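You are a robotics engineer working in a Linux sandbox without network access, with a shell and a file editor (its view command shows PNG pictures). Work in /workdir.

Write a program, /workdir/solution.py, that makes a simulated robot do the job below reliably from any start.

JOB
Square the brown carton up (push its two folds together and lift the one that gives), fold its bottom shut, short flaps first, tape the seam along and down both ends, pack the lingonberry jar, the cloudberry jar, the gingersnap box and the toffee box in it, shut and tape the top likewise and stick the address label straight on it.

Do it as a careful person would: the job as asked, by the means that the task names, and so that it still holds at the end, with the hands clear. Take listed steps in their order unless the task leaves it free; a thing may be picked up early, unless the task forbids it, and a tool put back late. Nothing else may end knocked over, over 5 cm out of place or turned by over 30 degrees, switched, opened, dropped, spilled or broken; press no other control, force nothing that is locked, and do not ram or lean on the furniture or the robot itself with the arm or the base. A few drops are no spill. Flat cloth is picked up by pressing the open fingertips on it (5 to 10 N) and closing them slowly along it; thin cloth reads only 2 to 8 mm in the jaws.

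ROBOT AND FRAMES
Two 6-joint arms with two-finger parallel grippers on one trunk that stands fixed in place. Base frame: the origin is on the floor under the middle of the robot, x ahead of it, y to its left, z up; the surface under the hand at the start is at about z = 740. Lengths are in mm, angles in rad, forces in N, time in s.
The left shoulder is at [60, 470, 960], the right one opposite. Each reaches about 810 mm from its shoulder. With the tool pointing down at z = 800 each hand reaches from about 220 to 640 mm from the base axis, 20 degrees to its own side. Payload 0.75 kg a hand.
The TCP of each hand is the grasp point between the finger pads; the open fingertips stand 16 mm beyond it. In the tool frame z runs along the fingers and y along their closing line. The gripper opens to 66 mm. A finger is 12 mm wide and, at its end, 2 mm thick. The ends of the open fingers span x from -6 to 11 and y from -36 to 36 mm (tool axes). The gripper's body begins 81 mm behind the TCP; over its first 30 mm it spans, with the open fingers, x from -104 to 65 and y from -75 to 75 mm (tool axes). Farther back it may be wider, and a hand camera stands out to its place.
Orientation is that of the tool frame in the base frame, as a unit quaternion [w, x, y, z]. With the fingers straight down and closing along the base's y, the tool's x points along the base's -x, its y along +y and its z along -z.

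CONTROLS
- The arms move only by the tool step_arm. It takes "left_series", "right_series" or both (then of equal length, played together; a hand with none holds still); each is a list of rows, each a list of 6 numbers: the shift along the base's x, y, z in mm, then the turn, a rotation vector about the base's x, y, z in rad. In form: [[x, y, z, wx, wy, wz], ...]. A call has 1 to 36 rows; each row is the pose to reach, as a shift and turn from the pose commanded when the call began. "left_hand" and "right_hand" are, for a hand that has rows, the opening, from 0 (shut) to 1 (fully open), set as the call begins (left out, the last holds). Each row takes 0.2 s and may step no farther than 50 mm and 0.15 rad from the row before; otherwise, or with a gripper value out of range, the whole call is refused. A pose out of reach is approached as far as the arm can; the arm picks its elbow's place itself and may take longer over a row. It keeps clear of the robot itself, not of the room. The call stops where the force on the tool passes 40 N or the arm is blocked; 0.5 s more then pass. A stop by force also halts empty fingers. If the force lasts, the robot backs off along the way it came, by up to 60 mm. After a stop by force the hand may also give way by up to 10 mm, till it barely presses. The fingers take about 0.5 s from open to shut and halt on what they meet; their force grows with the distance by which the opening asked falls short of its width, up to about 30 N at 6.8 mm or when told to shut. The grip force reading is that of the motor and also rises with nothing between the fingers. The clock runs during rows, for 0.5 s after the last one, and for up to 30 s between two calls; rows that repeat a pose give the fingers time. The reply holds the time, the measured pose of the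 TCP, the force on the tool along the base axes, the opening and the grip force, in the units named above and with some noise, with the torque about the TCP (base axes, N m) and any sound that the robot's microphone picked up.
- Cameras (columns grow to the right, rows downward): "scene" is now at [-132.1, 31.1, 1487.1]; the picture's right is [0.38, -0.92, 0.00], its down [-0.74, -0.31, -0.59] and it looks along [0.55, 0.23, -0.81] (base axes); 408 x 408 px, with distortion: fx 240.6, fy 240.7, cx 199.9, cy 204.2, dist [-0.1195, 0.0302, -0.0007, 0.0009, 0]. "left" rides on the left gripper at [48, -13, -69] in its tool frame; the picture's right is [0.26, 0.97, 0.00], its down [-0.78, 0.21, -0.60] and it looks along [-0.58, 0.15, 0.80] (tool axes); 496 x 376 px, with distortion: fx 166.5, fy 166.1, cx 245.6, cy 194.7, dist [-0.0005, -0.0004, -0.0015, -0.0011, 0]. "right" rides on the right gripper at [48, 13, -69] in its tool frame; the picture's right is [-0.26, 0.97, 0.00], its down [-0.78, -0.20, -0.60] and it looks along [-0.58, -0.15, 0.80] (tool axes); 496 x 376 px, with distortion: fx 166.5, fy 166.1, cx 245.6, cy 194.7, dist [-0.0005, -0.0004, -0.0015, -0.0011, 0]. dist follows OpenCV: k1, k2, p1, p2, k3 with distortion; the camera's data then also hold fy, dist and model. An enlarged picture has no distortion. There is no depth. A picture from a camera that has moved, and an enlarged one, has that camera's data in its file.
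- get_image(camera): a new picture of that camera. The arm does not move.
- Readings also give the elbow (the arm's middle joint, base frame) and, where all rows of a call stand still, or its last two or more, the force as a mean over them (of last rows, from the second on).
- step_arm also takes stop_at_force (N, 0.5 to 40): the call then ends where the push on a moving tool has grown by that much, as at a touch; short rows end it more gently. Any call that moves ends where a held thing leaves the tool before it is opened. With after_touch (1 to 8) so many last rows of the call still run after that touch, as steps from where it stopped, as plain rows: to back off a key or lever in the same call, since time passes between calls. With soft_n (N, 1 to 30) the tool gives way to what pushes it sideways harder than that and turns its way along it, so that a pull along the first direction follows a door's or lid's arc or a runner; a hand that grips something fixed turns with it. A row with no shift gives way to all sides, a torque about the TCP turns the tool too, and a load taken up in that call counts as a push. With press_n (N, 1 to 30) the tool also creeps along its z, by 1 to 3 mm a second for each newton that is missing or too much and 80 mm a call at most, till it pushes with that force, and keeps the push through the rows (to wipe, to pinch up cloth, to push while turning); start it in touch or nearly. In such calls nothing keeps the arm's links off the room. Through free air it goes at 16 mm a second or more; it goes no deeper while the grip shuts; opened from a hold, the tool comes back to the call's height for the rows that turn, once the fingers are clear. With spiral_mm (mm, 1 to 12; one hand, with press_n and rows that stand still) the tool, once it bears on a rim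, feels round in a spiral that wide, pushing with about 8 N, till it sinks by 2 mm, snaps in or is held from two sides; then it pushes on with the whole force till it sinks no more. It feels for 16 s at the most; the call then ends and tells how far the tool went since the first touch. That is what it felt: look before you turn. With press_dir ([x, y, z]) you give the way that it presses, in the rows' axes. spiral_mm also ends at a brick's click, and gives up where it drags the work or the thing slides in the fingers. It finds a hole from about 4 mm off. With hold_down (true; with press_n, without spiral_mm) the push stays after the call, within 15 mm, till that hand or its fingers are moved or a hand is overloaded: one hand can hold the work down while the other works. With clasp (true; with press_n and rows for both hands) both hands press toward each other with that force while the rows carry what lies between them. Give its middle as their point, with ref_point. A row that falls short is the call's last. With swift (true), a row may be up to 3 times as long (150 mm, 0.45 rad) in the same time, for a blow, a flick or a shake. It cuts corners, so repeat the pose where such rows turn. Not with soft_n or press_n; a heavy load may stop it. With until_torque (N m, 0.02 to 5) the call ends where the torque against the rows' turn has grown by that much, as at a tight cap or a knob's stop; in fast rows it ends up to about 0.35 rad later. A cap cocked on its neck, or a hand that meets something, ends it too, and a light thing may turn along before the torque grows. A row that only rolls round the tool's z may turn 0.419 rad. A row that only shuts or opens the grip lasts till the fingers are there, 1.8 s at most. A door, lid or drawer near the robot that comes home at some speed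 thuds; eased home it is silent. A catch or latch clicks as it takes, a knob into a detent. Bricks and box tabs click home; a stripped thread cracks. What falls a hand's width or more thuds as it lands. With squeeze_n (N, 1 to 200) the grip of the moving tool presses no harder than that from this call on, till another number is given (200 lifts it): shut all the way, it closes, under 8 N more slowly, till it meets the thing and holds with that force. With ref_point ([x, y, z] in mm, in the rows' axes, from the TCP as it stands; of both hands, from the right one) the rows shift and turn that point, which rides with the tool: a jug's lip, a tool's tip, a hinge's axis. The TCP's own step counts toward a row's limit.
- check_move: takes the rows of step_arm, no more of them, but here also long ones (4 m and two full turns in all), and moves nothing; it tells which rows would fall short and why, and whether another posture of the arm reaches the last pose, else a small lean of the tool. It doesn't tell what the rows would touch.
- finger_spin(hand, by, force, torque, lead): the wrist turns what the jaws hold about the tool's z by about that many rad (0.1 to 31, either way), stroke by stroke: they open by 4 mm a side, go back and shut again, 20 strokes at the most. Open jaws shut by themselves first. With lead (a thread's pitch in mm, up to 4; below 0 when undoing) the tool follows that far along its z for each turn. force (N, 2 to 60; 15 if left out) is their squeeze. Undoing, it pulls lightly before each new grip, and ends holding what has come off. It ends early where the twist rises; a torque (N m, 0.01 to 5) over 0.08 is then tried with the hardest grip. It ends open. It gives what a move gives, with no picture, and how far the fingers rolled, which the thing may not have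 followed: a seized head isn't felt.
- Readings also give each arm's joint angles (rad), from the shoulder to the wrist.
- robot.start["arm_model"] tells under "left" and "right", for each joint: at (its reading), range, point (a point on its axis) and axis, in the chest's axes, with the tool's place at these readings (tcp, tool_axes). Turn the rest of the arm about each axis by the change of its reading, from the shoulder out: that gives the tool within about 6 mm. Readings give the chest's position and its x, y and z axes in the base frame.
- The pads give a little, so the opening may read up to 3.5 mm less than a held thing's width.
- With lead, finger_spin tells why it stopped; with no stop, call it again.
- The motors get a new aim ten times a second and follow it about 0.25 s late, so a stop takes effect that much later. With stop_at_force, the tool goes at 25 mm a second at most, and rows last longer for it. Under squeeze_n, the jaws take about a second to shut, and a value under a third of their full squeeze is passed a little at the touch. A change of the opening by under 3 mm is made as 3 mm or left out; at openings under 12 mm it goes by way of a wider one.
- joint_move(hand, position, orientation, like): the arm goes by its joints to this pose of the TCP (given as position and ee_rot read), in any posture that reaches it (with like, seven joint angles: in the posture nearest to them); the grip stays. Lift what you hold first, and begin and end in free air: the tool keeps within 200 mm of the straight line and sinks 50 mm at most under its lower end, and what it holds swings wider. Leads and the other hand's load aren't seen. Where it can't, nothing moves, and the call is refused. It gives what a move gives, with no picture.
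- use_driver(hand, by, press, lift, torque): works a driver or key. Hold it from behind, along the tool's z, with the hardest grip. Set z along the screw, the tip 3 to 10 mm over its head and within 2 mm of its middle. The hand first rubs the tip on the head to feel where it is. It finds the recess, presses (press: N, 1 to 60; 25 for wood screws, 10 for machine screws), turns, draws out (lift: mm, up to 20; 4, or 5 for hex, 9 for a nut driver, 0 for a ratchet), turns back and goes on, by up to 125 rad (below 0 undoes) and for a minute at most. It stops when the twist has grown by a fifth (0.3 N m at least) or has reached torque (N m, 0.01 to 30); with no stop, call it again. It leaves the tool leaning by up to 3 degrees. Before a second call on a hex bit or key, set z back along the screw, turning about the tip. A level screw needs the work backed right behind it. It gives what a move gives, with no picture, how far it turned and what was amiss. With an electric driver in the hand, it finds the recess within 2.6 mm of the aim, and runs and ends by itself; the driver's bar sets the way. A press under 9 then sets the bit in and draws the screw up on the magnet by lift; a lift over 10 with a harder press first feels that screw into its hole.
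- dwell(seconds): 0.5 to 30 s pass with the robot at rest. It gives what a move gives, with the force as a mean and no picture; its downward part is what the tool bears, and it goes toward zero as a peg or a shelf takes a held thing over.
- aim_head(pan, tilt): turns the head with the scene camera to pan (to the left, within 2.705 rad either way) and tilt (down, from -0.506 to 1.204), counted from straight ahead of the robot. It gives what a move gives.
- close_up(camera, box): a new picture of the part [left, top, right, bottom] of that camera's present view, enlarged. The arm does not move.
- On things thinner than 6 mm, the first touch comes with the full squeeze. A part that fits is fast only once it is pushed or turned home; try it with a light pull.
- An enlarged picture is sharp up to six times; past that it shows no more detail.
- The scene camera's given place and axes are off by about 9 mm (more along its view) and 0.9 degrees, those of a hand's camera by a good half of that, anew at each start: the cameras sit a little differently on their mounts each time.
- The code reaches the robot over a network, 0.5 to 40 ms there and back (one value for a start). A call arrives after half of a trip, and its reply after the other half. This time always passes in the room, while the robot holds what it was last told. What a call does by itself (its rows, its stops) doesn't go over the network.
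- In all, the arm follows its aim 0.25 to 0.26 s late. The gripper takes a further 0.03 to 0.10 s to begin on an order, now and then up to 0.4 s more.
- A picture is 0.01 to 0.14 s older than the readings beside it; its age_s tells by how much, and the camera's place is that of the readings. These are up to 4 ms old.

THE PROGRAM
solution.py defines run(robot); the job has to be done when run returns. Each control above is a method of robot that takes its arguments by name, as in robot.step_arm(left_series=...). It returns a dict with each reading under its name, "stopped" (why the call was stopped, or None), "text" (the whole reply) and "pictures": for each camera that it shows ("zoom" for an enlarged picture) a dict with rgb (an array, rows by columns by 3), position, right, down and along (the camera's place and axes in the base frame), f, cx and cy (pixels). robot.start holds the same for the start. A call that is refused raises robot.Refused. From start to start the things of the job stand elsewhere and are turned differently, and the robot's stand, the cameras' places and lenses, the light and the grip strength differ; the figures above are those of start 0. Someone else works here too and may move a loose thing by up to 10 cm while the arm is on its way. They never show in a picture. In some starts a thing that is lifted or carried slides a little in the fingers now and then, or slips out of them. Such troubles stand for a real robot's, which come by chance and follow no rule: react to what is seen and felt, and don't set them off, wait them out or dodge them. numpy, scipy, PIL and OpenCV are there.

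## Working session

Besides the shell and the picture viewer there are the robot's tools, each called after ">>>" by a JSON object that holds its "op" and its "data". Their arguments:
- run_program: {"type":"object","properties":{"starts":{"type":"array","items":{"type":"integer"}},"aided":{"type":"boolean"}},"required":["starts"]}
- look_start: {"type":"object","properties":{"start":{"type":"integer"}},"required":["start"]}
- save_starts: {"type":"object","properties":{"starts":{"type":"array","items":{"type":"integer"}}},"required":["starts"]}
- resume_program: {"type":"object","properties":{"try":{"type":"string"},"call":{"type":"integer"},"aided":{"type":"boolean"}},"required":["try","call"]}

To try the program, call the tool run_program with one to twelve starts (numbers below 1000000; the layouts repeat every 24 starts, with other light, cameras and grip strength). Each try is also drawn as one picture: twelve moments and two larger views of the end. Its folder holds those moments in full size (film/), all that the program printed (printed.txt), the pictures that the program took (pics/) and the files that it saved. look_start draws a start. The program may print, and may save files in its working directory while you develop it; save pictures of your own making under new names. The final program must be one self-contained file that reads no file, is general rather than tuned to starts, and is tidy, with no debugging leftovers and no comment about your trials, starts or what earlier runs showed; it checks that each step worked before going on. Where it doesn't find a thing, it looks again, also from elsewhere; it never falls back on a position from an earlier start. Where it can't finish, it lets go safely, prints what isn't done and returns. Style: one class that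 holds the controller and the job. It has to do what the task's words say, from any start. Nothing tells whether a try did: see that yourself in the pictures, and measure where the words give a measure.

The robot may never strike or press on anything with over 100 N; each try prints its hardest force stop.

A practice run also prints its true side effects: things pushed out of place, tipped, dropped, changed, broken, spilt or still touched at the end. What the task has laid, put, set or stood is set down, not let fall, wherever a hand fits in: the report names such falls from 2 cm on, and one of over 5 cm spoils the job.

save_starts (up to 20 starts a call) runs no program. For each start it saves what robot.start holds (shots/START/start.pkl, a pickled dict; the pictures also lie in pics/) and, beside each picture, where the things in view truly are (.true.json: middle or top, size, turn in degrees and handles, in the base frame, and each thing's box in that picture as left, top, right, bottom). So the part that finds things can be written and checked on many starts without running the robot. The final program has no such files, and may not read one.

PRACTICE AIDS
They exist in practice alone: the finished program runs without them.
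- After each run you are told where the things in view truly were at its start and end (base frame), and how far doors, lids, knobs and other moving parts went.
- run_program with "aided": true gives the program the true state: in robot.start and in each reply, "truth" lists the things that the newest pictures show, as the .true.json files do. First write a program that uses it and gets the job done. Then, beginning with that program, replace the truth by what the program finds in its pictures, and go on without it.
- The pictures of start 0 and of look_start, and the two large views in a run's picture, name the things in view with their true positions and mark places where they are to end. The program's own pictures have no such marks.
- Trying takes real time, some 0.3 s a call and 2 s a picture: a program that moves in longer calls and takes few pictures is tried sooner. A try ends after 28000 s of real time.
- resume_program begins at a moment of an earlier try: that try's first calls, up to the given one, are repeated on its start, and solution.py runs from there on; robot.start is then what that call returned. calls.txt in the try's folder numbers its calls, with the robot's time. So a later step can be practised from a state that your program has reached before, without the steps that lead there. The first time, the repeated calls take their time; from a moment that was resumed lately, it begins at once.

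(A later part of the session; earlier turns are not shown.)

```bash
cd /workdir/dev && cat c3_plan.py c5_job.py
```

```text
class Planner:
    BODY = [block((-300, -640, 0), (178, 640, 838))] + [block((-90, y - 110, 800), (135, y + 110, 1000)) for y in (-470, 470)]
    PALM = [block((-38, -76, -101), (19, 76, -76)), block((-115, -22, -141), (-38, 22, -95)),
            block((19, -30, -92), (65, 30, -72)), block((-32, -38, -137), (24, 38, -101)),
            block((-28, -30, -225), (28, 30, -137))]
    PALM_SKIN = skin(PALM, 26)
    FOREARM = skin([block((-30, -32, -28), (290, 32, 28))], 45)

    # -------------------------------------------------------------- planning

    @staticmethod
    def finger_points(opening):
        """Points on the fingers, and which of them belong to the tips."""
        points = []
        for z in (16, 4, -8, -21, -34, -48, -62, -76):
            low, high = np.interp(z, (-57, 16), (-27, -2)), np.interp(z, (-57, 16), (27, 11))
            for y in (opening / 2, min(76, opening / 2 + 3 + 0.466 * (16 - z))):
                points += [(x, s * y, z) for x in (low, high) for s in (1, -1)]
        points = np.array(points)
        return points, points[:, 2] > -25

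    def arm_boxes(self, hand, q, opening=None, held=None):
        elbow, _, upper, fore, _, _ = arm_frames(hand, q)
        half = (self.opening[hand] if opening is None else opening) / 2
        fingers = [block((-13, -half - 14, -10), (16, half + 14, 16)), block((-27, -half - 38, -76), (27, half + 38, -10))]
        return (placed(forward(hand, q), self.PALM + fingers + (self.held[hand] if held is None else held))
                + placed((elbow, fore), [block((-35, -35, -32), (300, 35, 32))])
                + placed((shoulder_of(hand), upper), [block((-35, -50, 0), (80, 50, 330))]))

    def obstacles(self, *without):
        return self.BODY + [b for name, boxes in self.world.items() if name not in without for b in boxes]

    def clearance(self, hand, track, avoid, touch=None, opening=None, held=None):
        """The arm's least distance from the boxes and the table at each posture.
        With `touch`, the fingertips and what they hold may meet those boxes and the table."""
        elbow, wrist, upper, fore, _, axes = arm_frames(hand, np.asarray(track))
        ahead = np.cross(upper[..., 1], UP)
        fingers, tips = self.finger_points(self.opening[hand] if opening is None else opening)
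        held = self.held[hand] if held is None else held
        ends = np.concatenate([fingers[tips]] + ([skin(held, 24)] if held else []))
        turned = np.swapaxes(axes, 1, 2)
        origin = (wrist + 200 * axes[..., 2])[:, None]
        body = origin + np.concatenate([fingers[~tips], self.PALM_SKIN]) @ turned
        ends = origin + ends @ turned
        forearm = elbow[:, None] + self.FOREARM @ np.swapaxes(fore, 1, 2)
        strict = avoid + list(touch or ())
        least = np.min([gaps(body, strict), gaps(forearm, strict), body[..., 2].min(axis=1) - TABLE,
                        gaps(ends, avoid), np.einsum('ij,ij->i', wrist - shoulder_of(hand), ahead) - 70], axis=0)
        if hand == 'right' and self.grasp is not None:      # the gun would swivel in a steep hand
            least = np.minimum(least, 300 * (0.66 - np.abs(axes[:, 2, 2])))
        return least if touch is not None else np.minimum(least, ends[..., 2].min(axis=1) - TABLE)

    def rate(self, paths, avoid, touch=None, openings=None, held=None, beat=-np.inf, bends=None):
        """How well the hands can follow their poses: the least room (mm) to limits and obstacles, and the tracks."""
        openings, held, score, tracks = openings or {}, held or {}, 40.0, {}
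        options = {}
        for hand, poses in subdivide(paths, 30, 0.17).items():
            options[hand] = []
            for bend in (bends[hand],) if bends else (1, -1):
                track, room = inverse(hand, *poses, bend)
                room = room.min() - 60 * max(0.0, np.abs(np.diff(track, axis=0)).max() - 0.5) - 4 * (bend < 0)
                options[hand].append((room, bend, track))
            score = min(score, max(options[hand])[0])
        for hand, found in options.items():
            if score <= beat:
                return score, None
            tracks[hand] = max(found)[2]
            score = min(score, self.clearance(hand, tracks[hand], avoid, touch, openings.get(hand), held.get(hand)).min())
        if len(tracks) == 2 and score > beat:
            for k in np.unique(np.linspace(0, len(tracks['left']) - 1, 6).astype(int)):
                right = self.arm_boxes('right', tracks['right'][k], openings.get('right'), held.get('right'))
                score = min(score, 12 + self.clearance('left', tracks['left'][k:k + 1], [], right, openings.get('left'), []).min())
        return score, tracks

    def choose(self, variants, avoid, touch=None, enough=20.0, beat=-np.inf, **options):
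        """The best of (key, paths) pairs, or the first with enough room: its room, key, paths and tracks.
        Hands that don't depend on each other come with their own (key, path) pairs; a tuple holds groups of variants."""
        best = (beat, None, None, None)
        if isinstance(variants, tuple):
            for group in variants:
                if best[0] < enough:
                    best = max(best, self.choose(group, avoid, touch, enough, best[0], **options), key=lambda b: b[0])
            return best
        if isinstance(variants, dict):
            found = {}
            for hand, own in variants.items():
                found[hand] = self.choose(((key, {hand: path}) for key, path in own), avoid, touch, enough, beat, **options)
                if found[hand][2] is None:
                    return best
            variants = [({h: f[1] for h, f in found.items()}, {h: f[2][h] for h, f in found.items()})]
        for key, paths in variants:
            score, tracks = self.rate(paths, avoid, touch, beat=best[0] + 0.5, **options)
            if score > best[0] + 0.5:
                best = (score, key, paths, tracks)
                if score >= enough:
                    break
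        return best

    def free_way(self, hand, goal, avoid, opening):
        """Postures from the arm's present one to `goal` between which it is clear of everything."""
        for margin, tries in ((28, 0), (16, 0), (20, 150), (8, 400)):
            way = self.search_way(hand, goal, avoid, opening, margin, tries)
            if way is not None:
                return way
        raise Failed(f'the {hand} arm finds no free way')

    def search_way(self, hand, goal, avoid, opening, margin, tries):
        start = self.aim[hand]
        ends = np.minimum(self.clearance(hand, [start, goal], avoid, opening=opening) - 1.5, margin)
        tips = forward(hand, np.array([start, goal]))[0]

        def clear(a, b):
            way = np.linspace(a, b, 2 + int(np.abs((b - a) * (1.3, 1.3, 1, 0.5, 0.6, 0.4)).sum() / 0.04))
            away = np.linalg.norm(forward(hand, way)[0][:, None] - tips, axis=2)
            need = np.minimum((ends + np.maximum(away - 15, 0) * margin / 200).min(axis=1), margin)
            for part in (slice(None, None, 5), slice(None)):
                if (self.clearance(hand, way[part], avoid, opening=opening) < need[part]).any():
                    return False
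            return True

        def exits(q):
            """Postures just above or behind one."""
            pose, found = forward(hand, q), [q]
            for up, back in ((50, 0), (0, 60), (60, 60), (130, 0), (130, 90), (220, 40)):
                near, room = inverse(hand, *raised(backed(pose, back), up), np.sign(q[4]))
                if room > 0 and np.abs(near - q).max() < 1.2:
                    found.append(near)
            found += [q + vec(0, -lift, 0, 0, 0, 0) for lift in (0.2, 0.45, 0.8) if q[1] - lift > -1.2]
            return [e for e in found if e is q or clear(q, e)]

        def length(way):
            return np.abs(np.diff(way, axis=0) * (1.3, 1.3, 1, 0.5, 0.6, 0.5)).max(axis=1).sum() + 0.03 * len(way)

        if clear(start, goal):
            return [goal]
        first, last = exits(start), exits(goal)
        for way in sorted(([start, a, b, goal] for a in first for b in last), key=length):
            if clear(way[1], way[2]):
                return way[1:]
        random = np.random.default_rng(1)
        for attempt in range(tries):
            a, b = first[random.integers(len(first))], last[random.integers(len(last))]
            middle = (a + b) / 2 + vec(0, -0.35, 0, 0, 0, 0) + random.normal(size=6) * (0.15 + attempt / 500)
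            middle = np.clip(middle, JOINT_RANGE[:, 0] + 0.2, JOINT_RANGE[:, 1] - 0.2)
            if self.clearance(hand, [middle], avoid, opening=opening)[0] > margin and clear(a, middle) and clear(middle, b):
                return [a, middle, b, goal]
        return None

    def sweep(self, hand, way, pace):
        """A track through postures, easing in and out."""
        way = np.array([self.aim[hand], *way])
        fine = np.concatenate([way[:1]] + [np.linspace(a, b, 25)[1:] for a, b in zip(way, way[1:])])
        p, r = forward(hand, fine)
        steps = np.max([np.linalg.norm(np.diff(p, axis=0), axis=1) / 42, np.abs(np.diff(fine, axis=0)).max(axis=1) / 0.14,
                        np.linalg.norm(turn_of(r[1:] @ np.swapaxes(r[:-1], 1, 2)), axis=1) / 0.125], axis=0)
        rows = np.r_[0, np.cumsum(steps + 1e-6)] / pace
        marks = np.r_[np.linspace(0, rows[-1], math.ceil(rows[-1]) + 1)[1:-1], rows[-1] - min(0.3, rows[-1] / 3), rows[-1]]
        return list(np.column_stack([np.interp(marks, rows, fine[:, j]) for j in range(6)]))

    def travel(self, goals, grips=None, pace=1.0, without=()):
        """Go to joint angles through free air, both arms at once where they keep clear of each other."""
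        if not goals:
            return
        grips = grips or {}
        avoid = self.obstacles(*without)
        widths = {**self.opening, **grips}
        if len(goals) == 2:
            tracks = {h: self.sweep(h, self.free_way(h, q, avoid, widths[h]), pace) for h, q in goals.items()}
            pairs = [[t[min(k, len(t) - 1)] for t in (tracks['left'], tracks['right'])]
                     for k in range(max(len(t) for t in tracks.values()))]
            apart = [self.clearance('left', [a], self.arm_boxes('right', b), opening=66)[0] for a, b in pairs]
            if min(apart) < min(25, apart[0] - 2, apart[-1] - 2):
                for hand in sorted(goals, key=lambda h: SIDE[h] * forward(h, goals[h])[0][1]):
                    self.travel({hand: goals[hand]}, {hand: grips[hand]} if hand in grips else None, pace, without)
                return
        else:
            tracks = {h: self.sweep(h, self.free_way(h, q, avoid + self.arm_boxes(OTHER[h], self.aim[OTHER[h]]), widths[h]), pace)
                      for h, q in goals.items()}
        if not self.play(tracks, grips):
            raise Failed('an arm met something on its way')
        for hand, q in goals.items():
            if np.abs(self.joints(hand) - q).max() > 0.15:
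                self.resync(hand)
                raise Failed(f'the {hand} arm did not get where it was sent')

    def posture(self, hand, pose):
        (q, room), (flipped, other) = inverse(hand, *pose, 1), inverse(hand, *pose, -1)
        if max(room, other) < 0:
            raise Failed(f'the {hand} hand cannot reach {np.round(pose[0])}')
        return q if room > 0 else flipped

    def park(self, *hands, pace=1.0):
        goals = {h: self.posture(h, (vec(300, -520 * SIDE[h], 1090), DOWN)) for h in hands}
        goals = {h: q for h, q in goals.items() if np.abs(q - self.aim[h]).max() > 0.05}
        self.travel(goals, pace=pace)



class Job:
    # ----------------------------------------------------------------- steps

    def set_carton(self, carton):
        self.carton = carton
        self.world['carton'] = carton_boxes(carton)

    def pick(self, what, ways, grips, touch=(), without=(), **options):
        """The way with the most room for a step: its key, its paths and the postures in which it begins."""
        grips = grips if isinstance(grips, dict) else dict.fromkeys(HANDS, grips)
        room, key, paths, tracks = self.choose(ways, self.obstacles('carton', *without), list(touch), openings=grips, **options)
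        print(what, key, round(room))
        if room < -8:
            raise Failed(f'there is no room to {what}')
        return key, paths, {h: t[0] for h, t in tracks.items()}

    def begin(self, starts, opening):
        """Bring hands to where a step begins; a hand that has no part in it waits aside."""
        self.park(*[h for h in HANDS if h not in starts])
        self.travel(starts, dict.fromkeys(starts, opening))

    def work(self, poses, **options):
        """Follow poses that are given in the carton's floor frame."""
        return self.follow(on_floor(self.carton, poses), **options)

    def rise(self, hands, by, **options):
        return self.follow({h: [raised(self.aimed(h), by)] for h in hands}, **{'stride': 12, **options})

    def drag(self, goal):
        _, paths, starts = self.pick('drag the carton', self.drag_ways(self.carton, goal), 66)
        self.begin(starts, 66)
        pressed = {h: [raised(pose, 3 * SIDE[h] - 11) for pose in path[1:]] for h, path in paths.items()}
        self.follow({h: [raised(path[1], 15)] for h, path in paths.items()})
        self.follow(pressed, stride=7)
        self.rise(paths, 65)
        self.set_carton(goal)
        self.park(*paths)
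        self.see_carton()

    def square_up(self):
        room, (place, shove) = self.squaring_place(self.carton)
        print('squaring place', round(room), place['floor'][0], yaw_of(place['floor']), shove)
        if place is not self.carton:
            self.drag(place)
        keys, _, starts = self.pick('square the carton up', self.square_ways(self.carton, shove), 66)

        def at(*stations):
            return [{h: self.at_fold(h, lean, squeeze, shove, *keys[h]) for h in HANDS} for lean, squeeze in stations]

        self.begin(starts, 66)
        self.work([lifted(at((2, -10))[0], 12)])
        self.settle(*HANDS)
        def rep(tag):
            p = [relative(self.carton['floor'], within(self.pose(h), (vec(*TOE), np.eye(3))))[0] for h in HANDS]
            self.picture('scene')
            print('  ', tag, *p, 'chord %.1f' % np.linalg.norm(p[0] - p[1]), 'F', *[(self.carton['floor'][1].T @ self.reading[h + '_ft_force']).round() for h in HANDS], self.truth['left wall']['now'], self.truth['carton']['tilt'])
        self.work(at((0, -10)), stride=5); rep('down')
        self.work(at((1, 0), (2, 10)), stride=5); rep('touch')
        for squeeze in (14, 18, 22):
            self.work(at((10, squeeze)), stride=5); rep(squeeze)
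        self.work(at((20, 14), (35, 7)), stride=6); rep('up')
        self.work(at((48, 4), (60, 2), (70, 2), (80, 2), (88, 0)), stride=6)
        self.probe('upright')
        self.work(at(*[(lean, 0) for lean in (95, 102, 110, 120, 130, 140, 148)]), stride=6)
        self.probe('over')
        self.work(at(*[(lean, 0) for lean in (135, 120, 105, 89)]), stride=8)
        self.work([{h: (p + vec(SIDE[h] * 14, 0, 6), r) for h, (p, r) in at((88, 0))[0].items()}])
        shoved = within(self.carton['floor'], (vec(shove, 0, 0), np.eye(3)))
        home = squared(self.carton)
        self.set_carton(squared({'floor': shoved}))
        self.park('left')
        if shove:
            p, r = at((88, 0))[0]['right']
            self.work([{'right': (p + vec(x, 0, z), r)} for x, z in ((14, -60), (-shove, -60), (14 - shove, -60), (20 - shove, 10))], stride=10)
            self.set_carton(home)
        self.park('right')
        self.see_carton()

    def carry(self, goal):
        _, paths, starts = self.pick('carry the carton', self.pinch_ways(self.carton, goal), 30)
        (hand, path), = paths.items()
        self.begin(starts, 30)
        self.settle(hand)
        self.follow({hand: path[1:2]}, stride=8)
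        self.grip({hand: 0})
        self.follow({hand: path[2:-2]}, stride=15)
        self.follow({hand: path[-2:-1]}, stride=4)
        self.grip({hand: 30})
        self.follow({hand: path[-1:]}, stride=12)
        self.set_carton(goal)
        self.park(hand)
        self.see_carton()

    def stand_up(self, top):
        room, goal = self.working_place(top)
        print('working place', round(room), goal['floor'][0], yaw_of(goal['floor']))
        if min(self.foot_room(self.carton, carried(self.carton, goal['frame'], 12)[1:]),
               self.room_for(self.pinch_ways(self.carton, goal), 30, 0)) < 6:
            self.carry(self.standing_place(self.carton, top)[1])
        self.carry(goal)

    def fold_short_flaps(self):
        top = self.carton['top']
        keys, _, starts = self.pick('fold the short flaps', self.short_flap_ways(self.carton), 66)

        def at(*angles):
            return [{h: self.at_short_flap(h, top, a, *keys[h]) for h in HANDS} for a in angles]

        self.begin(starts, 66)
        self.work(at(-25))
        self.work(at(*range(-15, 121, 15)), stride=10)
        self.work(at(135, 145, 155, 163) if top == BOTTOM_UP else at(130, 138), stride=4)
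        self.call('dwell', seconds=6)
        self.work(at(125, 105, 80, 50), stride=12)
        self.rise(HANDS, 50)
        self.carton['upper'][[1, 3]] = 90
        self.see_carton()

    def fold_long_flaps(self):
        top = self.carton['top']
        keys, paths, starts = self.pick('fold the long flaps', self.long_flap_ways(self.carton), 0)

        def at(*stations):
            return [{h: self.at_long_flap(h, top, *station, *keys[h]) for h in HANDS} for station in stations]

        self.begin(starts, 0)
        self.follow({h: p[1:3] for h, p in paths.items()}, stride=12)
        self.work(at(*[(a, 55) for a in (-55, -40, -20, -5, 10, 25, 45) if a > max(self.carton['upper'][[0, 2]]) - 15],
                     (60, 50), (75, 45), (90, 42), (95, 42)), stride=8)
        self.call('dwell', seconds=5)
        self.work(at((70, 45), (45, 50), (30, 55)), stride=12)
        self.rise(HANDS, 50)
        self.carton['upper'][[0, 2]] = 50
        self.set_carton(self.carton)
        self.park(*HANDS)
        self.see_carton()

    def splay(self):
        top = self.carton['top']
        keys, _, starts = self.pick('bend the long flaps out', self.long_flap_ways(self.carton, True), 0)

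        def at(*angles):
            return [{h: self.at_long_flap(h, top, a, 55, *keys[h], True) for h in HANDS} for a in angles]

        self.begin(starts, 0)
        self.work(at(20, *range(0, -111, -22)), stride=8)
        self.call('dwell', seconds=4)
        self.work(at(-85, -60, -35), stride=10)
        self.rise(HANDS, 60)
        self.set_carton({**self.carton, 'upper': SPLAYED.copy()})
        self.park(*HANDS)
        self.see_carton()

    def take_gun(self):
        self.see_gun()
        _, paths, starts = self.pick('take the tape gun', self.gun_ways(self.things['gun']), 45, without=('gun',), bends={'right': 1}, enough=5)
        path = paths['right']
        self.begin(starts, 45)
        self.follow({'right': [raised(path[1], 35)]})
        self.settle('right')
        self.follow({'right': path[1:2]}, stride=10)
        self.grip({'right': 0}, 5)
        del self.world['gun']
        self.follow({'right': path[2:-1]}, stride=10, swing=0.06)
        self.grasp, self.held['right'] = GUN_GRASP, placed(GUN_GRASP, GUN)
        self.opening['right'] = 22
        self.follow({'right': path[-1:]}, stride=12)

    def put_gun_back(self):
        self.see_grasp()
        grasp, held = self.grasp, self.held['right']
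        self.grasp, self.held['right'] = None, []
        ways = ((key, {'right': paths['right'][::-1]}) for key, paths in self.gun_ways(self.things['gun'], grasp))
        _, paths, starts = self.pick('put the tape gun back', ways, 45, bends={'right': 1}, enough=5)
        self.grasp, self.held['right'] = grasp, held
        path = paths['right']
        self.travel(starts, pace=0.6)
        self.see_grasp()
        self.follow({'right': path[1:2]}, stride=10)
        self.grasp, self.held['right'] = None, []
        self.follow({'right': path[2:-1]}, stride=8, swing=0.06)
        self.grip({'right': 45}, 4)
        self.follow({'right': path[-1:]}, stride=12)
        self.world['gun'] = placed(self.things['gun'], GUN)
        self.park('right')
        self.see_gun()

    def roller(self):
        """The roller's middle in the carton's floor frame, as the arm's readings have it."""
        return relative(self.carton['floor'], within(within(self.pose('right'), self.grasp), (ROLLER, np.eye(3))))[0]

    def guide(self, *stations, **options):
        """Take the roller through stations (way, lean, off), and note how far it strays from the seam."""
        self.work([{'right': self.at_seam(self.grasp, self.carton['top'], *s, y=self.steer)} for s in stations], **options)
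        self.steer = np.clip(self.steer - 0.8 * self.roller()[1], -16, 16)

    def stick(self, way, lean):
        """Press the roller on till the tape is heard to take; gives the depth of the push."""
        self.guide((way, lean, 8), stride=10, rest=1)
        middle, normal = outline(self.carton['top'], way)
        for off in np.arange(0, -30, -3):
            self.guide((way, lean, off), stride=3, rest=1)
            push = (self.roller() - middle) @ normal - off
            print('   stick', off, round(push, 1), self.heard())
            if 'rip' in self.heard() or push > 16:
                return off - 2
        raise Failed('the tape does not take')

    def hold_down(self, hold, clear):
        top = self.carton['top']
        above = within(self.carton['floor'], self.on_top(top, clear + 20, *hold))
        self.travel({'left': self.posture('left', above)}, {'left': 66})
        self.work([{'left': self.on_top(top, z, *hold)} for z in (clear, -24)], stride=9)

    def let_go(self):
        self.rise(['left'], 50, stride=9)
        self.set_carton({**self.carton, 'upper': np.full(4, 90.0)})
        self.park('left')

    def tape(self):
        shut = {**self.carton, 'upper': np.full(4, 90.0)}
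        (lean, hold), _, starts = self.pick('tape the right end', self.first_end_ways(shut, self.grasp), {'left': 66, 'right': 22},
                                            carton_boxes(shut), bends=TAPING)
        self.travel({'right': starts['right']}, pace=0.6)
        self.hold_down(hold, 45)
        self.see_carton()
        self.see_grasp()
        self.steer = 0.0
        off = self.stick(FIRST, lean); self.gun_rep('stuck')
        self.guide((122, lean, off), stride=6); self.gun_rep('wall')
        self.guide((122, lean, 12), (110, 0.7 * lean, 18), (90, -15, 18), stride=8)
        off = self.stick(90, -15); self.gun_rep('top')
        for way in (60, 25):
            self.guide((way, -5, off), stride=8)
        self.gun_rep('way')
        self.let_go()
        for way in (-15, -55, -98):
            self.guide((way, 15, off), stride=8)
        self.gun_rep('way')
        self.see_carton()
        room, lean, hold = self.last_end_way(self.carton, self.grasp, self.obstacles('carton'))
        print('last end', room, lean, hold)
        self.steer = 0.0
        self.guide((-98, 20, 11), (-111, 35, 12), (-125, lean, 12), (LAST + 12, lean, 12), stride=7); self.gun_rep('hover')
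        self.hold_down(hold, 10); self.dump('held%d' % self.carton['top'])
        off = self.stick(LAST + 12, lean); self.gun_rep('stuck')
        self.guide((LAST, lean, off), stride=6); self.gun_rep('down')
        self.guide((LAST, lean, 16), stride=5)
        self.let_go()
        self.rise(['right'], 150, stride=10); self.gun_rep('up')

    def shut_end(self):
        self.fold_short_flaps()
        self.fold_long_flaps(); self.dump('folded%d' % self.carton['top'])
        self.take_gun()
        self.tape(); self.dump('taped%d' % self.carton['top'])
        self.put_gun_back()
        self.see_carton()

    def roll_over(self):
        room, goal = self.lying_place(self.carton)
        keys, paths, starts = self.pick('turn the carton over', self.roll_over_ways(self.carton, goal), 26)
        self.begin(starts, 26)
        self.follow({h: p[1:2] for h, p in paths.items()})
        self.settle(*HANDS)
        frames = carried(self.carton, (goal['frame'][0], goal['frame'][1] @ rx(180)), 10)
        clasped = {h: [within(f, self.at_end_wall(h, 7, *keys[h])) for f in frames] for h in HANDS}
        self.follow({h: p[:1] for h, p in clasped.items()}, stride=4, rest=1); self.probe('clasp')
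        self.follow({h: p[1:-1] for h, p in clasped.items()}, stride=8, swing=0.06); self.probe('rolled')
        self.follow({h: p[-1:] for h, p in clasped.items()}, stride=3); self.probe('down')
        self.follow({h: p[-2:] for h, p in paths.items()}, stride=6)
        self.set_carton(goal)
        self.park(*HANDS)
        self.see_carton()

    def take_item(self, hand, name, dips):
        """Gives the dip at which the hand holds it."""
        room, dip, paths, tracks = self.item_room(hand, name, self.things[name], dips)
        print('take', name, hand, dip, round(room))
        above, on = paths[hand]
        self.begin({hand: tracks[hand][0]}, min(66, SIZES[name][1] + 16))
        self.follow({hand: [raised(on, 35)]})
        self.settle(hand)
        self.follow({hand: [on]}, stride=8)
        self.grip({hand: 0}, 6, squeeze_n=20 if 'jar' in name else 9)
        self.opening[hand] = SIZES[name][1]
        del self.world[name]
        self.follow({hand: [above]}, stride=10); self.show(hand)
        self.held[hand] = placed(relative(self.item_grasp(name, dip), (np.zeros(3), np.eye(3))), [block(-SIZES[name] / 2, SIZES[name] / 2)])
        return dip

    def set_item(self, hand, name, frame, path, start):
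        self.travel({hand: start}, pace=0.8)
        self.follow({hand: path[1:-1] + [raised(path[-1], 12)]}, stride=12)
        self.settle(hand)
        self.follow({hand: path[-1:]}, stride=4); self.probe('set'); self.show(hand)
        self.grip({hand: SIZES[name][1] + 10}, 4, squeeze_n=200)
        self.held[hand] = []
        self.follow({hand: path[-2::-1]}, stride=10)
        self.things[name] = frame[0], rz(yaw_of(frame))
        self.world[name] = item_boxes(name, self.things[name])

    def pack(self):
        for name in ITEMS:
            self.see_items()
            room, (dip, frame), paths, tracks = self.packing_way(name)
            print('pack', name, dip, round(room))
            if self.item_room('right', name, self.things[name], [dip])[0] < 5:
                room, place, dips = self.passing_place(name, dip)
                print('pass', round(room), place[0], yaw_of(place), dips)
                dips = [self.item_room('left', name, place, dips)[1]]
                self.take_item('left', name, dips)
                _, _, way, track = self.item_room('left', name, place, dips)
                self.set_item('left', name, place, way['left'], track['left'][0])
                self.park('left')
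                self.see_items()
            self.take_item('right', name, [dip])
            self.set_item('right', name, frame, paths['right'], tracks['right'][0])
            self.park('right')
            self.see_carton(); self.see_items(name)
```

```bash
cd /workdir/dev && cat c4_shape.py
```

```text
CARD = 3.5
SIZES = dict(zip(ITEMS, (vec(85, 50, 40), vec(70, 45, 35), vec(52, 52, 66), vec(52, 52, 66))))
SIDES = ('near', 'right', 'far', 'left')
END = 103.5                                 # from the carton's middle to the outside of an end wall
BOTTOM_UP, UPRIGHT = 175.0, 108.0           # height of the shut end above the table
ROLLER, ROLLER_RADIUS = vec(141.5, -50.5, 0), 12.0
FIRST, LAST = 154.0, -172.0                 # where the roller begins and ends on the carton's outline
SPLAYED = vec(-58, 0, -58, 0)                # where the flaps rest while the carton is packed
TAPING = {'left': 1, 'right': -1}           # the sides to which the wrists are bent
GUN_HEIGHT = 29.0                           # of its middle plane when it lies on its side
GUN = [block((-153, -29, -18), (-14, -7, 18)), block((-14, -16, -27), (94, 33, 29)), block((16, -46, -27), (64, 63, 29)),
       block((-2, -34, -27), (82, 51, 29)), block((70, -45, -29), (135, -20, 29)), block((128, -63, -29), (154, -26, 29))]
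GUN_PINCH = (vec(-38, -18, -4), tool(180))  # the hand on the handle, its camera toward the nose
GUN_GRASP = relative(GUN_PINCH, (np.zeros(3), np.eye(3)))


def lying_carton(x, y, yaw, lean=90.0, shut=False):
    """The carton on a long wall whose middle is at x, y; its `upper` end faces the robot."""
    floor = (vec(x, y, TABLE), rz(yaw))
    return {'floor': floor, 'frame': within(floor, (vec(70 * cos(lean), 0, CARD + 70 * sin(lean)), rx(90))), 'lean': lean,
            'upper': np.zeros(4), 'lower': np.full(4, 90.0 * shut), 'top': None}


def yaw_of(frame):
    return bearing(frame[1][:, 0])


def squared(flat):
    return lying_carton(*flat['floor'][0][:2], yaw_of(flat['floor']))


def item_boxes(name, frame):
    x, y, z = SIZES[name] / 2
    if 'jar' in name:
        return placed(frame, [(np.zeros(3), rz(a), vec(x, 0.42 * y, z)) for a in (0, 45, 90, 135)])
    return placed(frame, [block((-x, -y, -z), (x, y, z))])


def standing_carton(x, y, yaw, top, upper=(0, 0, 0, 0), lean=90.0):
    floor = (vec(x, y, TABLE), rz(yaw))
    return {'floor': floor, 'frame': raised(floor, top - 54), 'lean': lean, 'upper': vec(*upper),
            'lower': np.full(4, 90.0 * (top == UPRIGHT)), 'top': top}


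def carton_panels(carton):
    """Walls and flaps as boxes, by side and part."""
    slant = 70 * vec(cos(carton['lean']), sin(carton['lean']), 0)
    panels = {}
    for k, side in enumerate(SIDES):
        long, way = k % 2 == 0, 1 if k in (1, 2) else -1
        half, height = (100, 50.5) if long else (70, 47.0)
        wall = within(carton['frame'], (way * (slant if long else vec(100, 0, 0)),
                                        rz(180 * (k // 2) + (0 if long else carton['lean']))))
        panels[side, 'wall'] = placed(wall, [block((-half, -CARD, -height), (half, 0, height))])[0]
        for part, way in (('upper', 1), ('lower', -1)):
            hinge = within(wall, (way * height * UP, rx(-way * carton[part][k])))
            panels[side, part] = placed(hinge, [block((2.5 - half, -CARD, 0), (half - 2.5, 0, 70 * way))])[0]
    return panels


def carton_boxes(carton, *without):
    """The carton's panels, but for the upper flaps of the sides named."""
    return [b for (side, part), b in carton_panels(carton).items() if part != 'upper' or side not in without]


def on_floor(carton, poses):
    """A list of {hand: pose} in the carton's floor frame as a path for each hand."""
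    return {h: [within(carton['floor'], p[h]) for p in poses] for h in poses[0]}


def lifted(poses, by):
    return {h: raised(p, by) for h, p in poses.items()}


def facing(hand, dip, skew=0.0, roll=0.0):
    """Tool axes, in the carton's floor frame, of a hand that points at the carton from its own end."""
    return tool(90 + 90 * SIDE[hand] + skew, dip, roll)


def carried(carton, goal, lift):
    """The carton's frames on the way to a goal frame, with its lowest edge `lift` above the table."""
    corners = (skin(carton_boxes(carton), 500) - carton['frame'][0]) @ carton['frame'][1]
    frames = [between(carton['frame'], goal, part) for part in np.linspace(0, 1, 9)]
    return [carton['frame'], *[(vec(*p[:2], TABLE + lift - (corners @ r[2]).min()), r) for p, r in frames], goal]


def outline(top, way):
    """The roller's middle, and the outward normal, `way` mm from the middle of the seam, over the edge and down the end."""
    flat, radius = END - 6, ROLLER_RADIUS + 5
    angle = np.clip((abs(way) - flat) / radius, 0, math.pi / 2)
    normal = vec(np.sign(way) * math.sin(angle), 0, math.cos(angle))
    down = max(0.0, abs(way) - flat - radius * math.pi / 2)
    return vec(np.clip(way, -flat, flat), 0, top - 5 - down) + radius * normal, normal


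def leading(axes, normal, spots):
    """Of the tool's spots the one that first meets a face with this normal."""
    return min(spots, key=lambda s: normal @ axes @ vec(*s))


def span(frames, carton):
    """Points on the carton at each of its frames."""
    points = (skin(carton_boxes(carton), 45) - carton['frame'][0]) @ carton['frame'][1]
    return np.array([p + points @ r.T for p, r in frames])


class Moves:
    # ------------------------------------------------- the hands at the carton
    # Poses are in the carton's floor frame: x along it to the right, y away from the robot, z up from the table.

    @staticmethod
    def at_fold(hand, lean, squeeze, shove, across, dip):
        """The left fingertips stop the left fold, and the right ones push the right fold up along its arc, while both
        shove the carton to the right. Past square, it rocks up on its right lower edge between them."""
        middle = vec(np.interp(lean, (30, 80), (0, shove)), across, 0)
        if lean <= 88 and hand == 'left':
            dip = np.interp(lean, (30, 80), (dip, 42))
            stop = middle + vec(min(0, 1.3 * squeeze) - np.interp(lean, (45, 88), (97, 102)) - 10.5 * sin(dip), 0, np.interp(lean, (30, 60), (-3, 0)))
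            return reaching(stop, facing(hand, dip), HEEL)
        if lean <= 88:
            fold = middle + vec(100 + 140 * cos(lean) - squeeze, 0, 2 + 140 * sin(lean))
            return reaching(fold, facing(hand, np.interp(lean, (10, 30), (dip, 55))), TOE)
        rock = np.interp(lean, (108, 150), (0, 34))
        along, out = (vec(cos(a), 0, sin(a)) for a in (lean - rock, lean - rock + 90))
        if hand == 'left':
            point, dip = 200 * vec(-cos(rock), 0, sin(rock)) + 11 * along + 0.5 * out, np.interp(lean, (90, 112, 150), (42, 37, 15))
        else:
            point, dip = np.interp(lean, (115, 135), (140, 130)) * along + 3 * out, 55
        return reaching(middle + vec(100, 0, 4) + point, facing(hand, dip), TOE)

    @staticmethod
    def on_flat(hand, x, dip, skew):
        return reaching(vec(x, 0, 9), facing(hand, dip, skew), HEEL)

    @staticmethod
    def at_short_flap(hand, top, angle, skew):
        """The upper finger of the open hand on a short flap; the lower one stays outside the wall."""
        dip, radius = np.interp(angle, (90, 135, 145), (58, 66, 70)), np.interp(angle, (90, 105), (52, 50))
        side = SIDE[hand]
        axes = facing(hand, dip, skew, 90 * side)
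        normal = vec(side * cos(angle), 0, sin(angle))
        point = vec(side * (100 - radius * sin(angle)), 0, top - 7 + radius * cos(angle)) + CARD * normal
        return reaching(point, axes, leading(axes, normal, [(5, y * np.sign(axes[2, 1]), TIP) for y in (33, 35)]))

    @staticmethod
    def at_long_flap(hand, top, angle, radius, side, skew, dip, inside=False):
        """The shut hand on the near flap (side -1) or on the far one."""
        axes = facing(hand, dip, skew * side * SIDE[hand])
        normal = vec(0, side * cos(angle), sin(angle))
        point = vec(SIDE[hand] * np.interp(angle, (45, 80), (0, 8)), side * (70 - radius * sin(angle)), top - CARD + radius * cos(angle))
        corners = [(x, y, TIP) for x in (TOE[0], HEEL[0]) for y in (-3, 3)]
        if inside:
            return reaching(point, axes, leading(axes, -normal, corners))
        return reaching(point + CARD * normal, axes, leading(axes, normal, corners))

    @staticmethod
    def on_top(top, height, x, y, skew, dip):
        """The open left hand on the shut flaps."""
        return reaching(vec(x, y, top + height), facing('left', dip, skew), HEEL)

    @staticmethod
    def at_seam(grasp, top, way, lean, off=0.0, y=0.0):
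        """The right hand with the gun's roller `off` the carton's outline; at lean 0 the gun's nose points down."""
        middle, normal = outline(top, way)
        axes = np.column_stack([(sin(lean), 0, -cos(lean)), (cos(lean), 0, sin(lean)), (0, -1, 0)])
        return carrier((middle + off * normal + vec(0, y, 0) - axes @ ROLLER, axes), grasp)

    @staticmethod
    def at_end_wall(hand, squeeze, roll, tilt):
        """In the carton's own frame: the fingertips on an end wall, near the shut bottom."""
        side = SIDE[hand]
        axes = facing(hand, 0, 0, -side * roll) @ ry(tilt)
        return reaching(vec(side * (END - squeeze), -48, 24), axes, leading(axes, vec(side, 0, 0), [TOE, HEEL]))

    # ------------------------------------------------------------ the variants

    @staticmethod
    def ways_of_each(carton, keys, poses):
        """For each hand its variants: poses(hand, *key) in the carton's floor frame, entered from above."""
        def ways(hand):
            for key in keys[hand]:
                path = [within(carton['floor'], p) for p in poses(hand, *key)]
                yield key, [raised(path[0], 55), *path]
        return {h: ways(h) for h in keys}

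    def drag_ways(self, carton, goal):
        """Fingertips press on the flat carton and drag it; it takes both hands to turn it."""
        frames = [relative(carton['floor'], between(carton['floor'], goal['floor'], t)) for t in np.linspace(0, 1, 5)]
        spots = {'left': -40, 'right': 160} if abs(yaw_of(frames[-1])) > 1 else {'right': 80}
        keys = {h: [(x, d, s) for d in (70, 55, 45) for s in (0, 25, 50, -25)] for h, x in spots.items()}
        return self.ways_of_each(carton, keys, lambda h, *key: [within(f, self.on_flat(h, *key)) for f in frames])

    def square_ways(self, carton, shove):
        keys = {'left': [(a, d) for d in (62, 72, 52) for a in (0, -20, 20, -35, 35)], 'right': [(a, d) for d in (55, 68) for a in (0, -20, 20)]}
        stations = ((2, -10), (10, 8), (30, 5), (80, 2), (110, 0), (130, 0), (148, 0))
        return self.ways_of_each(carton, keys, lambda h, *key: [self.at_fold(h, *s, shove, *key) for s in stations])

    def short_flap_ways(self, carton):
        return self.ways_of_each(carton, dict.fromkeys(HANDS, ((0,), (12,), (-12,), (-22,))),
                                 lambda h, skew: [self.at_short_flap(h, carton['top'], a, skew) for a in (-25, 30, 90, 135, 160)])

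    def long_flap_ways(self, carton, splay=False):
        """Each hand takes one long flap, to fold it in or to bend it out of the way."""
        def poses(hand, side, *key):
            start = min(0, carton['upper'][1 + side]) - 22
            arc = [(a, 55) for a in (20, -30, -70, -110)] if splay else [(start, 88), (start, 58), (0, 55), (45, 55), (95, 42)]
            return [self.at_long_flap(hand, carton['top'], *station, side, *key, splay) for station in arc]
        return tuple(self.ways_of_each(carton, {h: [(way * SIDE[h], s, d) for d in (50, 60) for s in (25, 12, 0, -12)] for h in HANDS}, poses)
                     for way in (1, -1))

    def first_end_ways(self, carton, grasp):
        top = carton['top']
        for lean in (-45, -30, -15):
            gun = [self.at_seam(grasp, top, *p) for p in ((FIRST, lean, 25), (FIRST, lean), (124, lean), (95, -15), (25, -5))]
            for hold in ((-12, 0, 0, 45), (-12, 0, 0, 37), (-12, 0, 15, 37)):
                yield (lean, hold), on_floor(carton, [{'left': self.on_top(top, 0, *hold), 'right': g} for g in gun])

    def last_end_way(self, carton, grasp, avoid):
        """The room, the gun's lean and the left hand's hold for the left end, where the arms cross."""
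        top, walls, gun = carton['top'], carton_boxes(carton), placed(grasp, GUN)
        holds = list(itertools.product((10, -30), (0, 35), (-10, 15, -30, 35, -50), (45, 55, 35, 65)))
        poses = [within(carton['floor'], self.on_top(top, -6, *hold)) for hold in holds]
        left, reach = inverse('left', *map(np.array, zip(*poses)), TAPING['left'])
        reach = np.minimum(reach, self.clearance('left', left, avoid, walls, 66, []) - 4) + 10
        best = (-np.inf, None, None)
        for lean in (65, 75, 56, 85, 48):
            path = [within(carton['floor'], self.at_seam(grasp, top, *p)) for p in ((-125, lean, 12), (LAST + 12, lean, 12), (LAST, lean))]
            right, room = inverse('right', *map(np.array, zip(*path)), TAPING['right'])
            room = min(room.min(), self.clearance('right', right, avoid, walls, 22, gun).min()) - 6 * (lean < 50)
            if room > best[0]:
                apart = self.clearance('left', left, [], self.arm_boxes('right', right[1], 22, gun), 66, []) - 4
                rooms = np.minimum(np.minimum(apart, reach), room)
                k = np.argmax(rooms + 0.05 * np.minimum(apart, 50))
                best = max(best, (rooms[k], lean, holds[k]), key=lambda b: b[0])
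        return best

    def pinch_ways(self, carton, goal):
        """A hand pinches a flap and carries the carton to its goal."""
        frames = carried(carton, goal['frame'], 12)
        panels = carton_panels(carton)
        pinches = [(h, 2, 0, facing(h, dip)) for h in HANDS[::-1] for dip in (70, 55, 85)]
        if carton['top'] is None:
            pinches = [(h, 2 - SIDE[h], across * SIDE[h], rx(-90) @ tool(90, dip)) for h in HANDS[::-1]
                       for dip, across in ((48, -13), (35, 5), (25, 25))] + pinches
        for key, (hand, k, across, axes) in enumerate(pinches):
            pinch = within(relative(carton['frame'], panels[SIDES[k], 'upper']), (vec(across, 0, 18), rz(-90 * k) @ axes))
            path = [within(f, pinch) for f in frames]
            yield key, {hand: [backed(path[0], 46), *path, raised(path[-1], 50)]}

    def roll_over_ways(self, carton, goal):
        """The hands clasp the carton by its ends and roll it away from the robot onto its side."""
        frames = carried(carton, (goal['frame'][0], goal['frame'][1] @ rx(180)), 10)

        def ways(hand):
            for key in [(roll, tilt) for tilt in (0, 12, -12, 24, -24) for roll in (60, 90, 30)]:
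                loose = self.at_end_wall(hand, -22, *key)
                path = [within(frames[0], loose), *[within(f, self.at_end_wall(hand, 0, *key)) for f in frames], within(frames[-1], loose)]
                yield key, [raised(path[0], 40), *path, raised(path[-1], 40)]
        return {h: ways(h) for h in HANDS}

    @staticmethod
    def gun_ways(gun, grasp=GUN_GRASP):
        """The right hand takes the lying gun by its handle and rolls it up on its tape, so that it can't swivel."""
        for skew in (0, -6, 6, -12, 12):
            for way in (-1, 1):
                skewed = relative((np.zeros(3), rz(-skew)), grasp)
                path = [carrier((vec(*gun[0][:2], TABLE + (63 if way < 0 else 50) * sin(a) + GUN_HEIGHT * cos(a)), gun[1] @ rx(-way * a)),
                                grasp if a else skewed) for a in (0, 15, 30, 45, 58)]
                yield (skew, way), {'right': [raised(path[0], 70), *path, raised(path[-1], 130)]}

    @staticmethod
    def item_grasp(name, dip):
        """The tool's pose in an item's frame."""
        return vec(0, 0, SIZES[name][2] / 2 - (12 if 'jar' in name else 11)), tool(0, dip)

    def item_ways(self, hand, name, frame, dips):
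        """Down onto an item, or onto its place, from above."""
        toward = bearing(frame[0] - shoulder_of(hand))
        yaws = toward + np.arange(0, 360, 30) if 'jar' in name else yaw_of(frame) + vec(0, 180)
        for dip in dips:
            for yaw in sorted(yaws, key=lambda a: abs(wrap(a - toward))):
                pose = within((frame[0], rz(yaw)), self.item_grasp(name, dip))
                yield dip, {hand: [raised(pose, 75), pose]}

    def packing_ways(self, name, dips=(78, 85, 70, 62)):
        """The jars go in the middle, and the boxes at the ends, where the hand has to lean inward with them."""
        half, end = SIZES[name] / 2, 1 - 2 * (ITEMS.index(name) % 2)
        for dip, heading in itertools.product(dips, (90, -90)):
            if 'jar' in name:
                frames = [(vec(0, y * end, 5 + half[2]), rz(heading)) for y in (32, 30)]
            else:
                frames = [within((vec(x * end, y * np.sign(heading), 8), ry(-lean * end)), (vec(end * half[1], 0, half[2]), rz(heading)))
                          for x, lean in ((42, 22), (39, 22), (41, 26), (38, 18)) for y in (60 - half[0], 50 - half[0])]
            for frame in frames:
                frame = within(self.carton['floor'], frame)
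                pose = within(frame, self.item_grasp(name, dip))
                yield (dip, frame), {'right': [raised(pose, 185), raised(pose, 60), pose]}

    # -------------------------------------------------------------- the places

    def foot_room(self, carton, frames, without=()):
        """How far the carton keeps from other things at these frames."""
        return gaps(span(frames, carton), self.obstacles('carton', *without)).min()

    @staticmethod
    def best_of(candidates, tests, enough):
        """The first candidate that has enough room in all tests, else the one with the most: its room and itself."""
        best = (-12.0, None)
        for candidate in candidates:
            room = np.inf
            for test in tests:
                room = min(room, test(candidate, best[0] + 1))
                if room <= best[0] + 1.5:
                    break
            else:
                best = (room, candidate)
                if room >= enough:
                    break
        return best

    def room_for(self, ways, opening, beat, without=(), **options):
        return self.choose(ways, self.obstacles('carton', *without), [], 12, beat, openings=dict.fromkeys(HANDS, opening), **options)[0]

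    def standing_place(self, lying, top, beat=-12.0):
        """Where a lying carton can be stood up."""
        x, y = lying['floor'][0][:2]
        yaw = yaw_of(lying['floor'])
        places = (standing_carton(u, v, w, top) for w in (yaw, -90) for v in (y, y + 40, y - 40) for u in (330, 300, 360, 275))
        return self.best_of(places, [lambda c, b: self.foot_room(lying, carried(lying, c['frame'], 12)[1:]) + 5,
                                     lambda c, b: self.room_for(self.pinch_ways(lying, c), 30, max(b, beat))], 10)

    def squaring_place(self, flat):
        """The nearest place where there is room to square the flat carton up and stand it up, and how far to shove it."""
        x, y = within(flat['floor'], (vec(70, 0, 0), np.eye(3)))[0][:2]
        yaw = yaw_of(flat['floor'])
        moves = sorted(itertools.product(range(370, 481, 20), range(-160, 161, 20), {-90, -80, -70, -100, yaw}),
                       key=lambda m: math.hypot(m[0] - x, m[1], 2 * (m[2] - yaw)))
        places = itertools.chain([flat], (lying_carton(u - 70 * cos(w), y + v - 70 * sin(w), w, flat['lean']) for u, v, w in moves))
        least = min(self.foot_room(flat, [flat['frame']]) - 1, 8)
        places = (c for c in places if self.foot_room(flat, [between(flat['frame'], c['frame'], t) for t in (0.3, 0.6, 1)]) >= least)
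        return self.best_of(((c, shove) for c in places for shove in (45, 0, 80)), [
            lambda c, b: self.room_for(self.square_ways(*c), 66, b),
            lambda c, b: np.inf if c[0] is flat else self.room_for(self.drag_ways(flat, c[0]), 66, b),
            lambda c, b: self.standing_place(squared(c[0]), BOTTOM_UP, b)[0]], 6)

    def lying_place(self, carton, beat=-12.0):
        """Where the carton, its bottom taped, can be rolled over and then stood up."""
        y = carton['floor'][0][1]
        places = (lying_carton(u, y + v, w, shut=True) for w in (-85, -70) for v in (-30, 0, -70) for u in (420, 445, 400, 470))
        return self.best_of(places, [
            lambda c, b: self.foot_room(carton, carried(carton, (c['frame'][0], c['frame'][1] @ rx(180)), 10)[1:]) + 5,
            lambda c, b: self.room_for(self.roll_over_ways(carton, c), 26, max(b, beat)),
            lambda c, b: self.standing_place(c, UPRIGHT, max(b, beat))[0]], 10)

    def working_place(self, top):
        """Where the hands have room to shut and tape the carton."""
        gone = ITEMS if top == UPRIGHT else ()
        free = self.obstacles('carton', 'gun', *gone)
        grips = {'left': 66, 'right': 22}
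        shut = lambda c: {**c, 'upper': np.full(4, 90.0)}
        tests = [lambda c, b: self.foot_room(c, [c['frame']]) + 5,
                 lambda c, b: self.last_end_way(shut(c), GUN_GRASP, free)[0],
                 lambda c, b: self.room_for(self.short_flap_ways(c), 66, b, gone) + 5,
                 lambda c, b: self.room_for(self.long_flap_ways(c), 0, b, gone) + 5,
                 lambda c, b: self.choose(self.first_end_ways(shut(c), GUN_GRASP), free, carton_boxes(shut(c)), 20, b, openings=grips,
                                          held={'right': placed(GUN_GRASP, GUN)}, bends=TAPING)[0]]
        if top == BOTTOM_UP:
            tests.append(lambda c, b: self.lying_place(shut(c), b - 5)[0] + 5)
        else:
            tests += [lambda c, b: self.room_for(self.long_flap_ways(c, True), 0, b - 5) + 5,
                      lambda c, b: self.room_for(self.long_flap_ways({**c, 'upper': SPLAYED}), 0, b - 5, gone) + 5]
        spots = sorted(itertools.product(range(300, 441, 20), range(-240, -19, 20), (-45, -55, -65, -75)),
                       key=lambda s: math.hypot(s[0] - 350, s[1] + 100, 4 * (s[2] + 60)))
        return self.best_of((standing_carton(*s, top) for s in spots), tests, 15)

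    def packing_way(self, name, dips=(78, 85, 70, 62)):
        sides = [b for (_, part), b in carton_panels(self.carton).items() if part != 'lower']
        avoid, best = self.obstacles('carton', name) + sides, (-np.inf,)
        for dip in dips:
            held = placed(relative(self.item_grasp(name, dip), (np.zeros(3), np.eye(3))), [block(-SIZES[name] / 2, SIZES[name] / 2)])
            found = self.choose(self.packing_ways(name, [dip]), avoid, [], 6, openings={'right': SIZES[name][1] + 8},
                                held={'right': [] if 'jar' in name else held}, bends={'right': 1})
            best = max(best, found, key=lambda f: f[0])
        return best

    def item_room(self, hand, name, frame, dips, beat=-np.inf):
        return self.choose(self.item_ways(hand, name, frame, dips), self.obstacles(name), [], 8, beat,
                           openings={hand: min(66, SIZES[name][1] + 16)}, bends={hand: 1})

    def passing_place(self, name, dip):
        """Where the left hand can set an item down for the right hand to take it at this dip."""
        start, half = self.things[name], SIZES[name] / 2
        dips = [d for d in (75, 60, 48) if self.item_room('left', name, start, [d], 0)[0] > 1]
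        others = self.obstacles(name, 'board')

        def places():
            for x, y in sorted(itertools.product(range(240, 481, 20), range(-220, 161, 20)), key=lambda p: math.hypot(p[0] - 300, p[1])):
                for yaw in (0,) if 'jar' in name else (-90, -65, -115, -40):
                    points = vec(x, y, TABLE + 4) + skin([block(-half * (1, 1, 0), half * (1, 1, 0))], 30) @ rz(yaw).T
                    board = gaps(points[:, None], self.world['board'])
                    if board.min() > 10 or gaps((points[:, None] + vec(x, y, TABLE + 4)) / 2, self.world['board']).max() < -3.9:
                        level = TABLE + (0 if board.min() > 10 else 8)
                        if gaps((points + 15 * UP)[None], others)[0] > 18:
                            yield vec(x, y, level + half[2]), rz(yaw)

        room, place = self.best_of(places(), [lambda f, b: self.item_room('right', name, f, [dip], b)[0],
                                              lambda f, b: self.item_room('left', name, f, dips, b)[0]], 8)
        return room, place, dips
```

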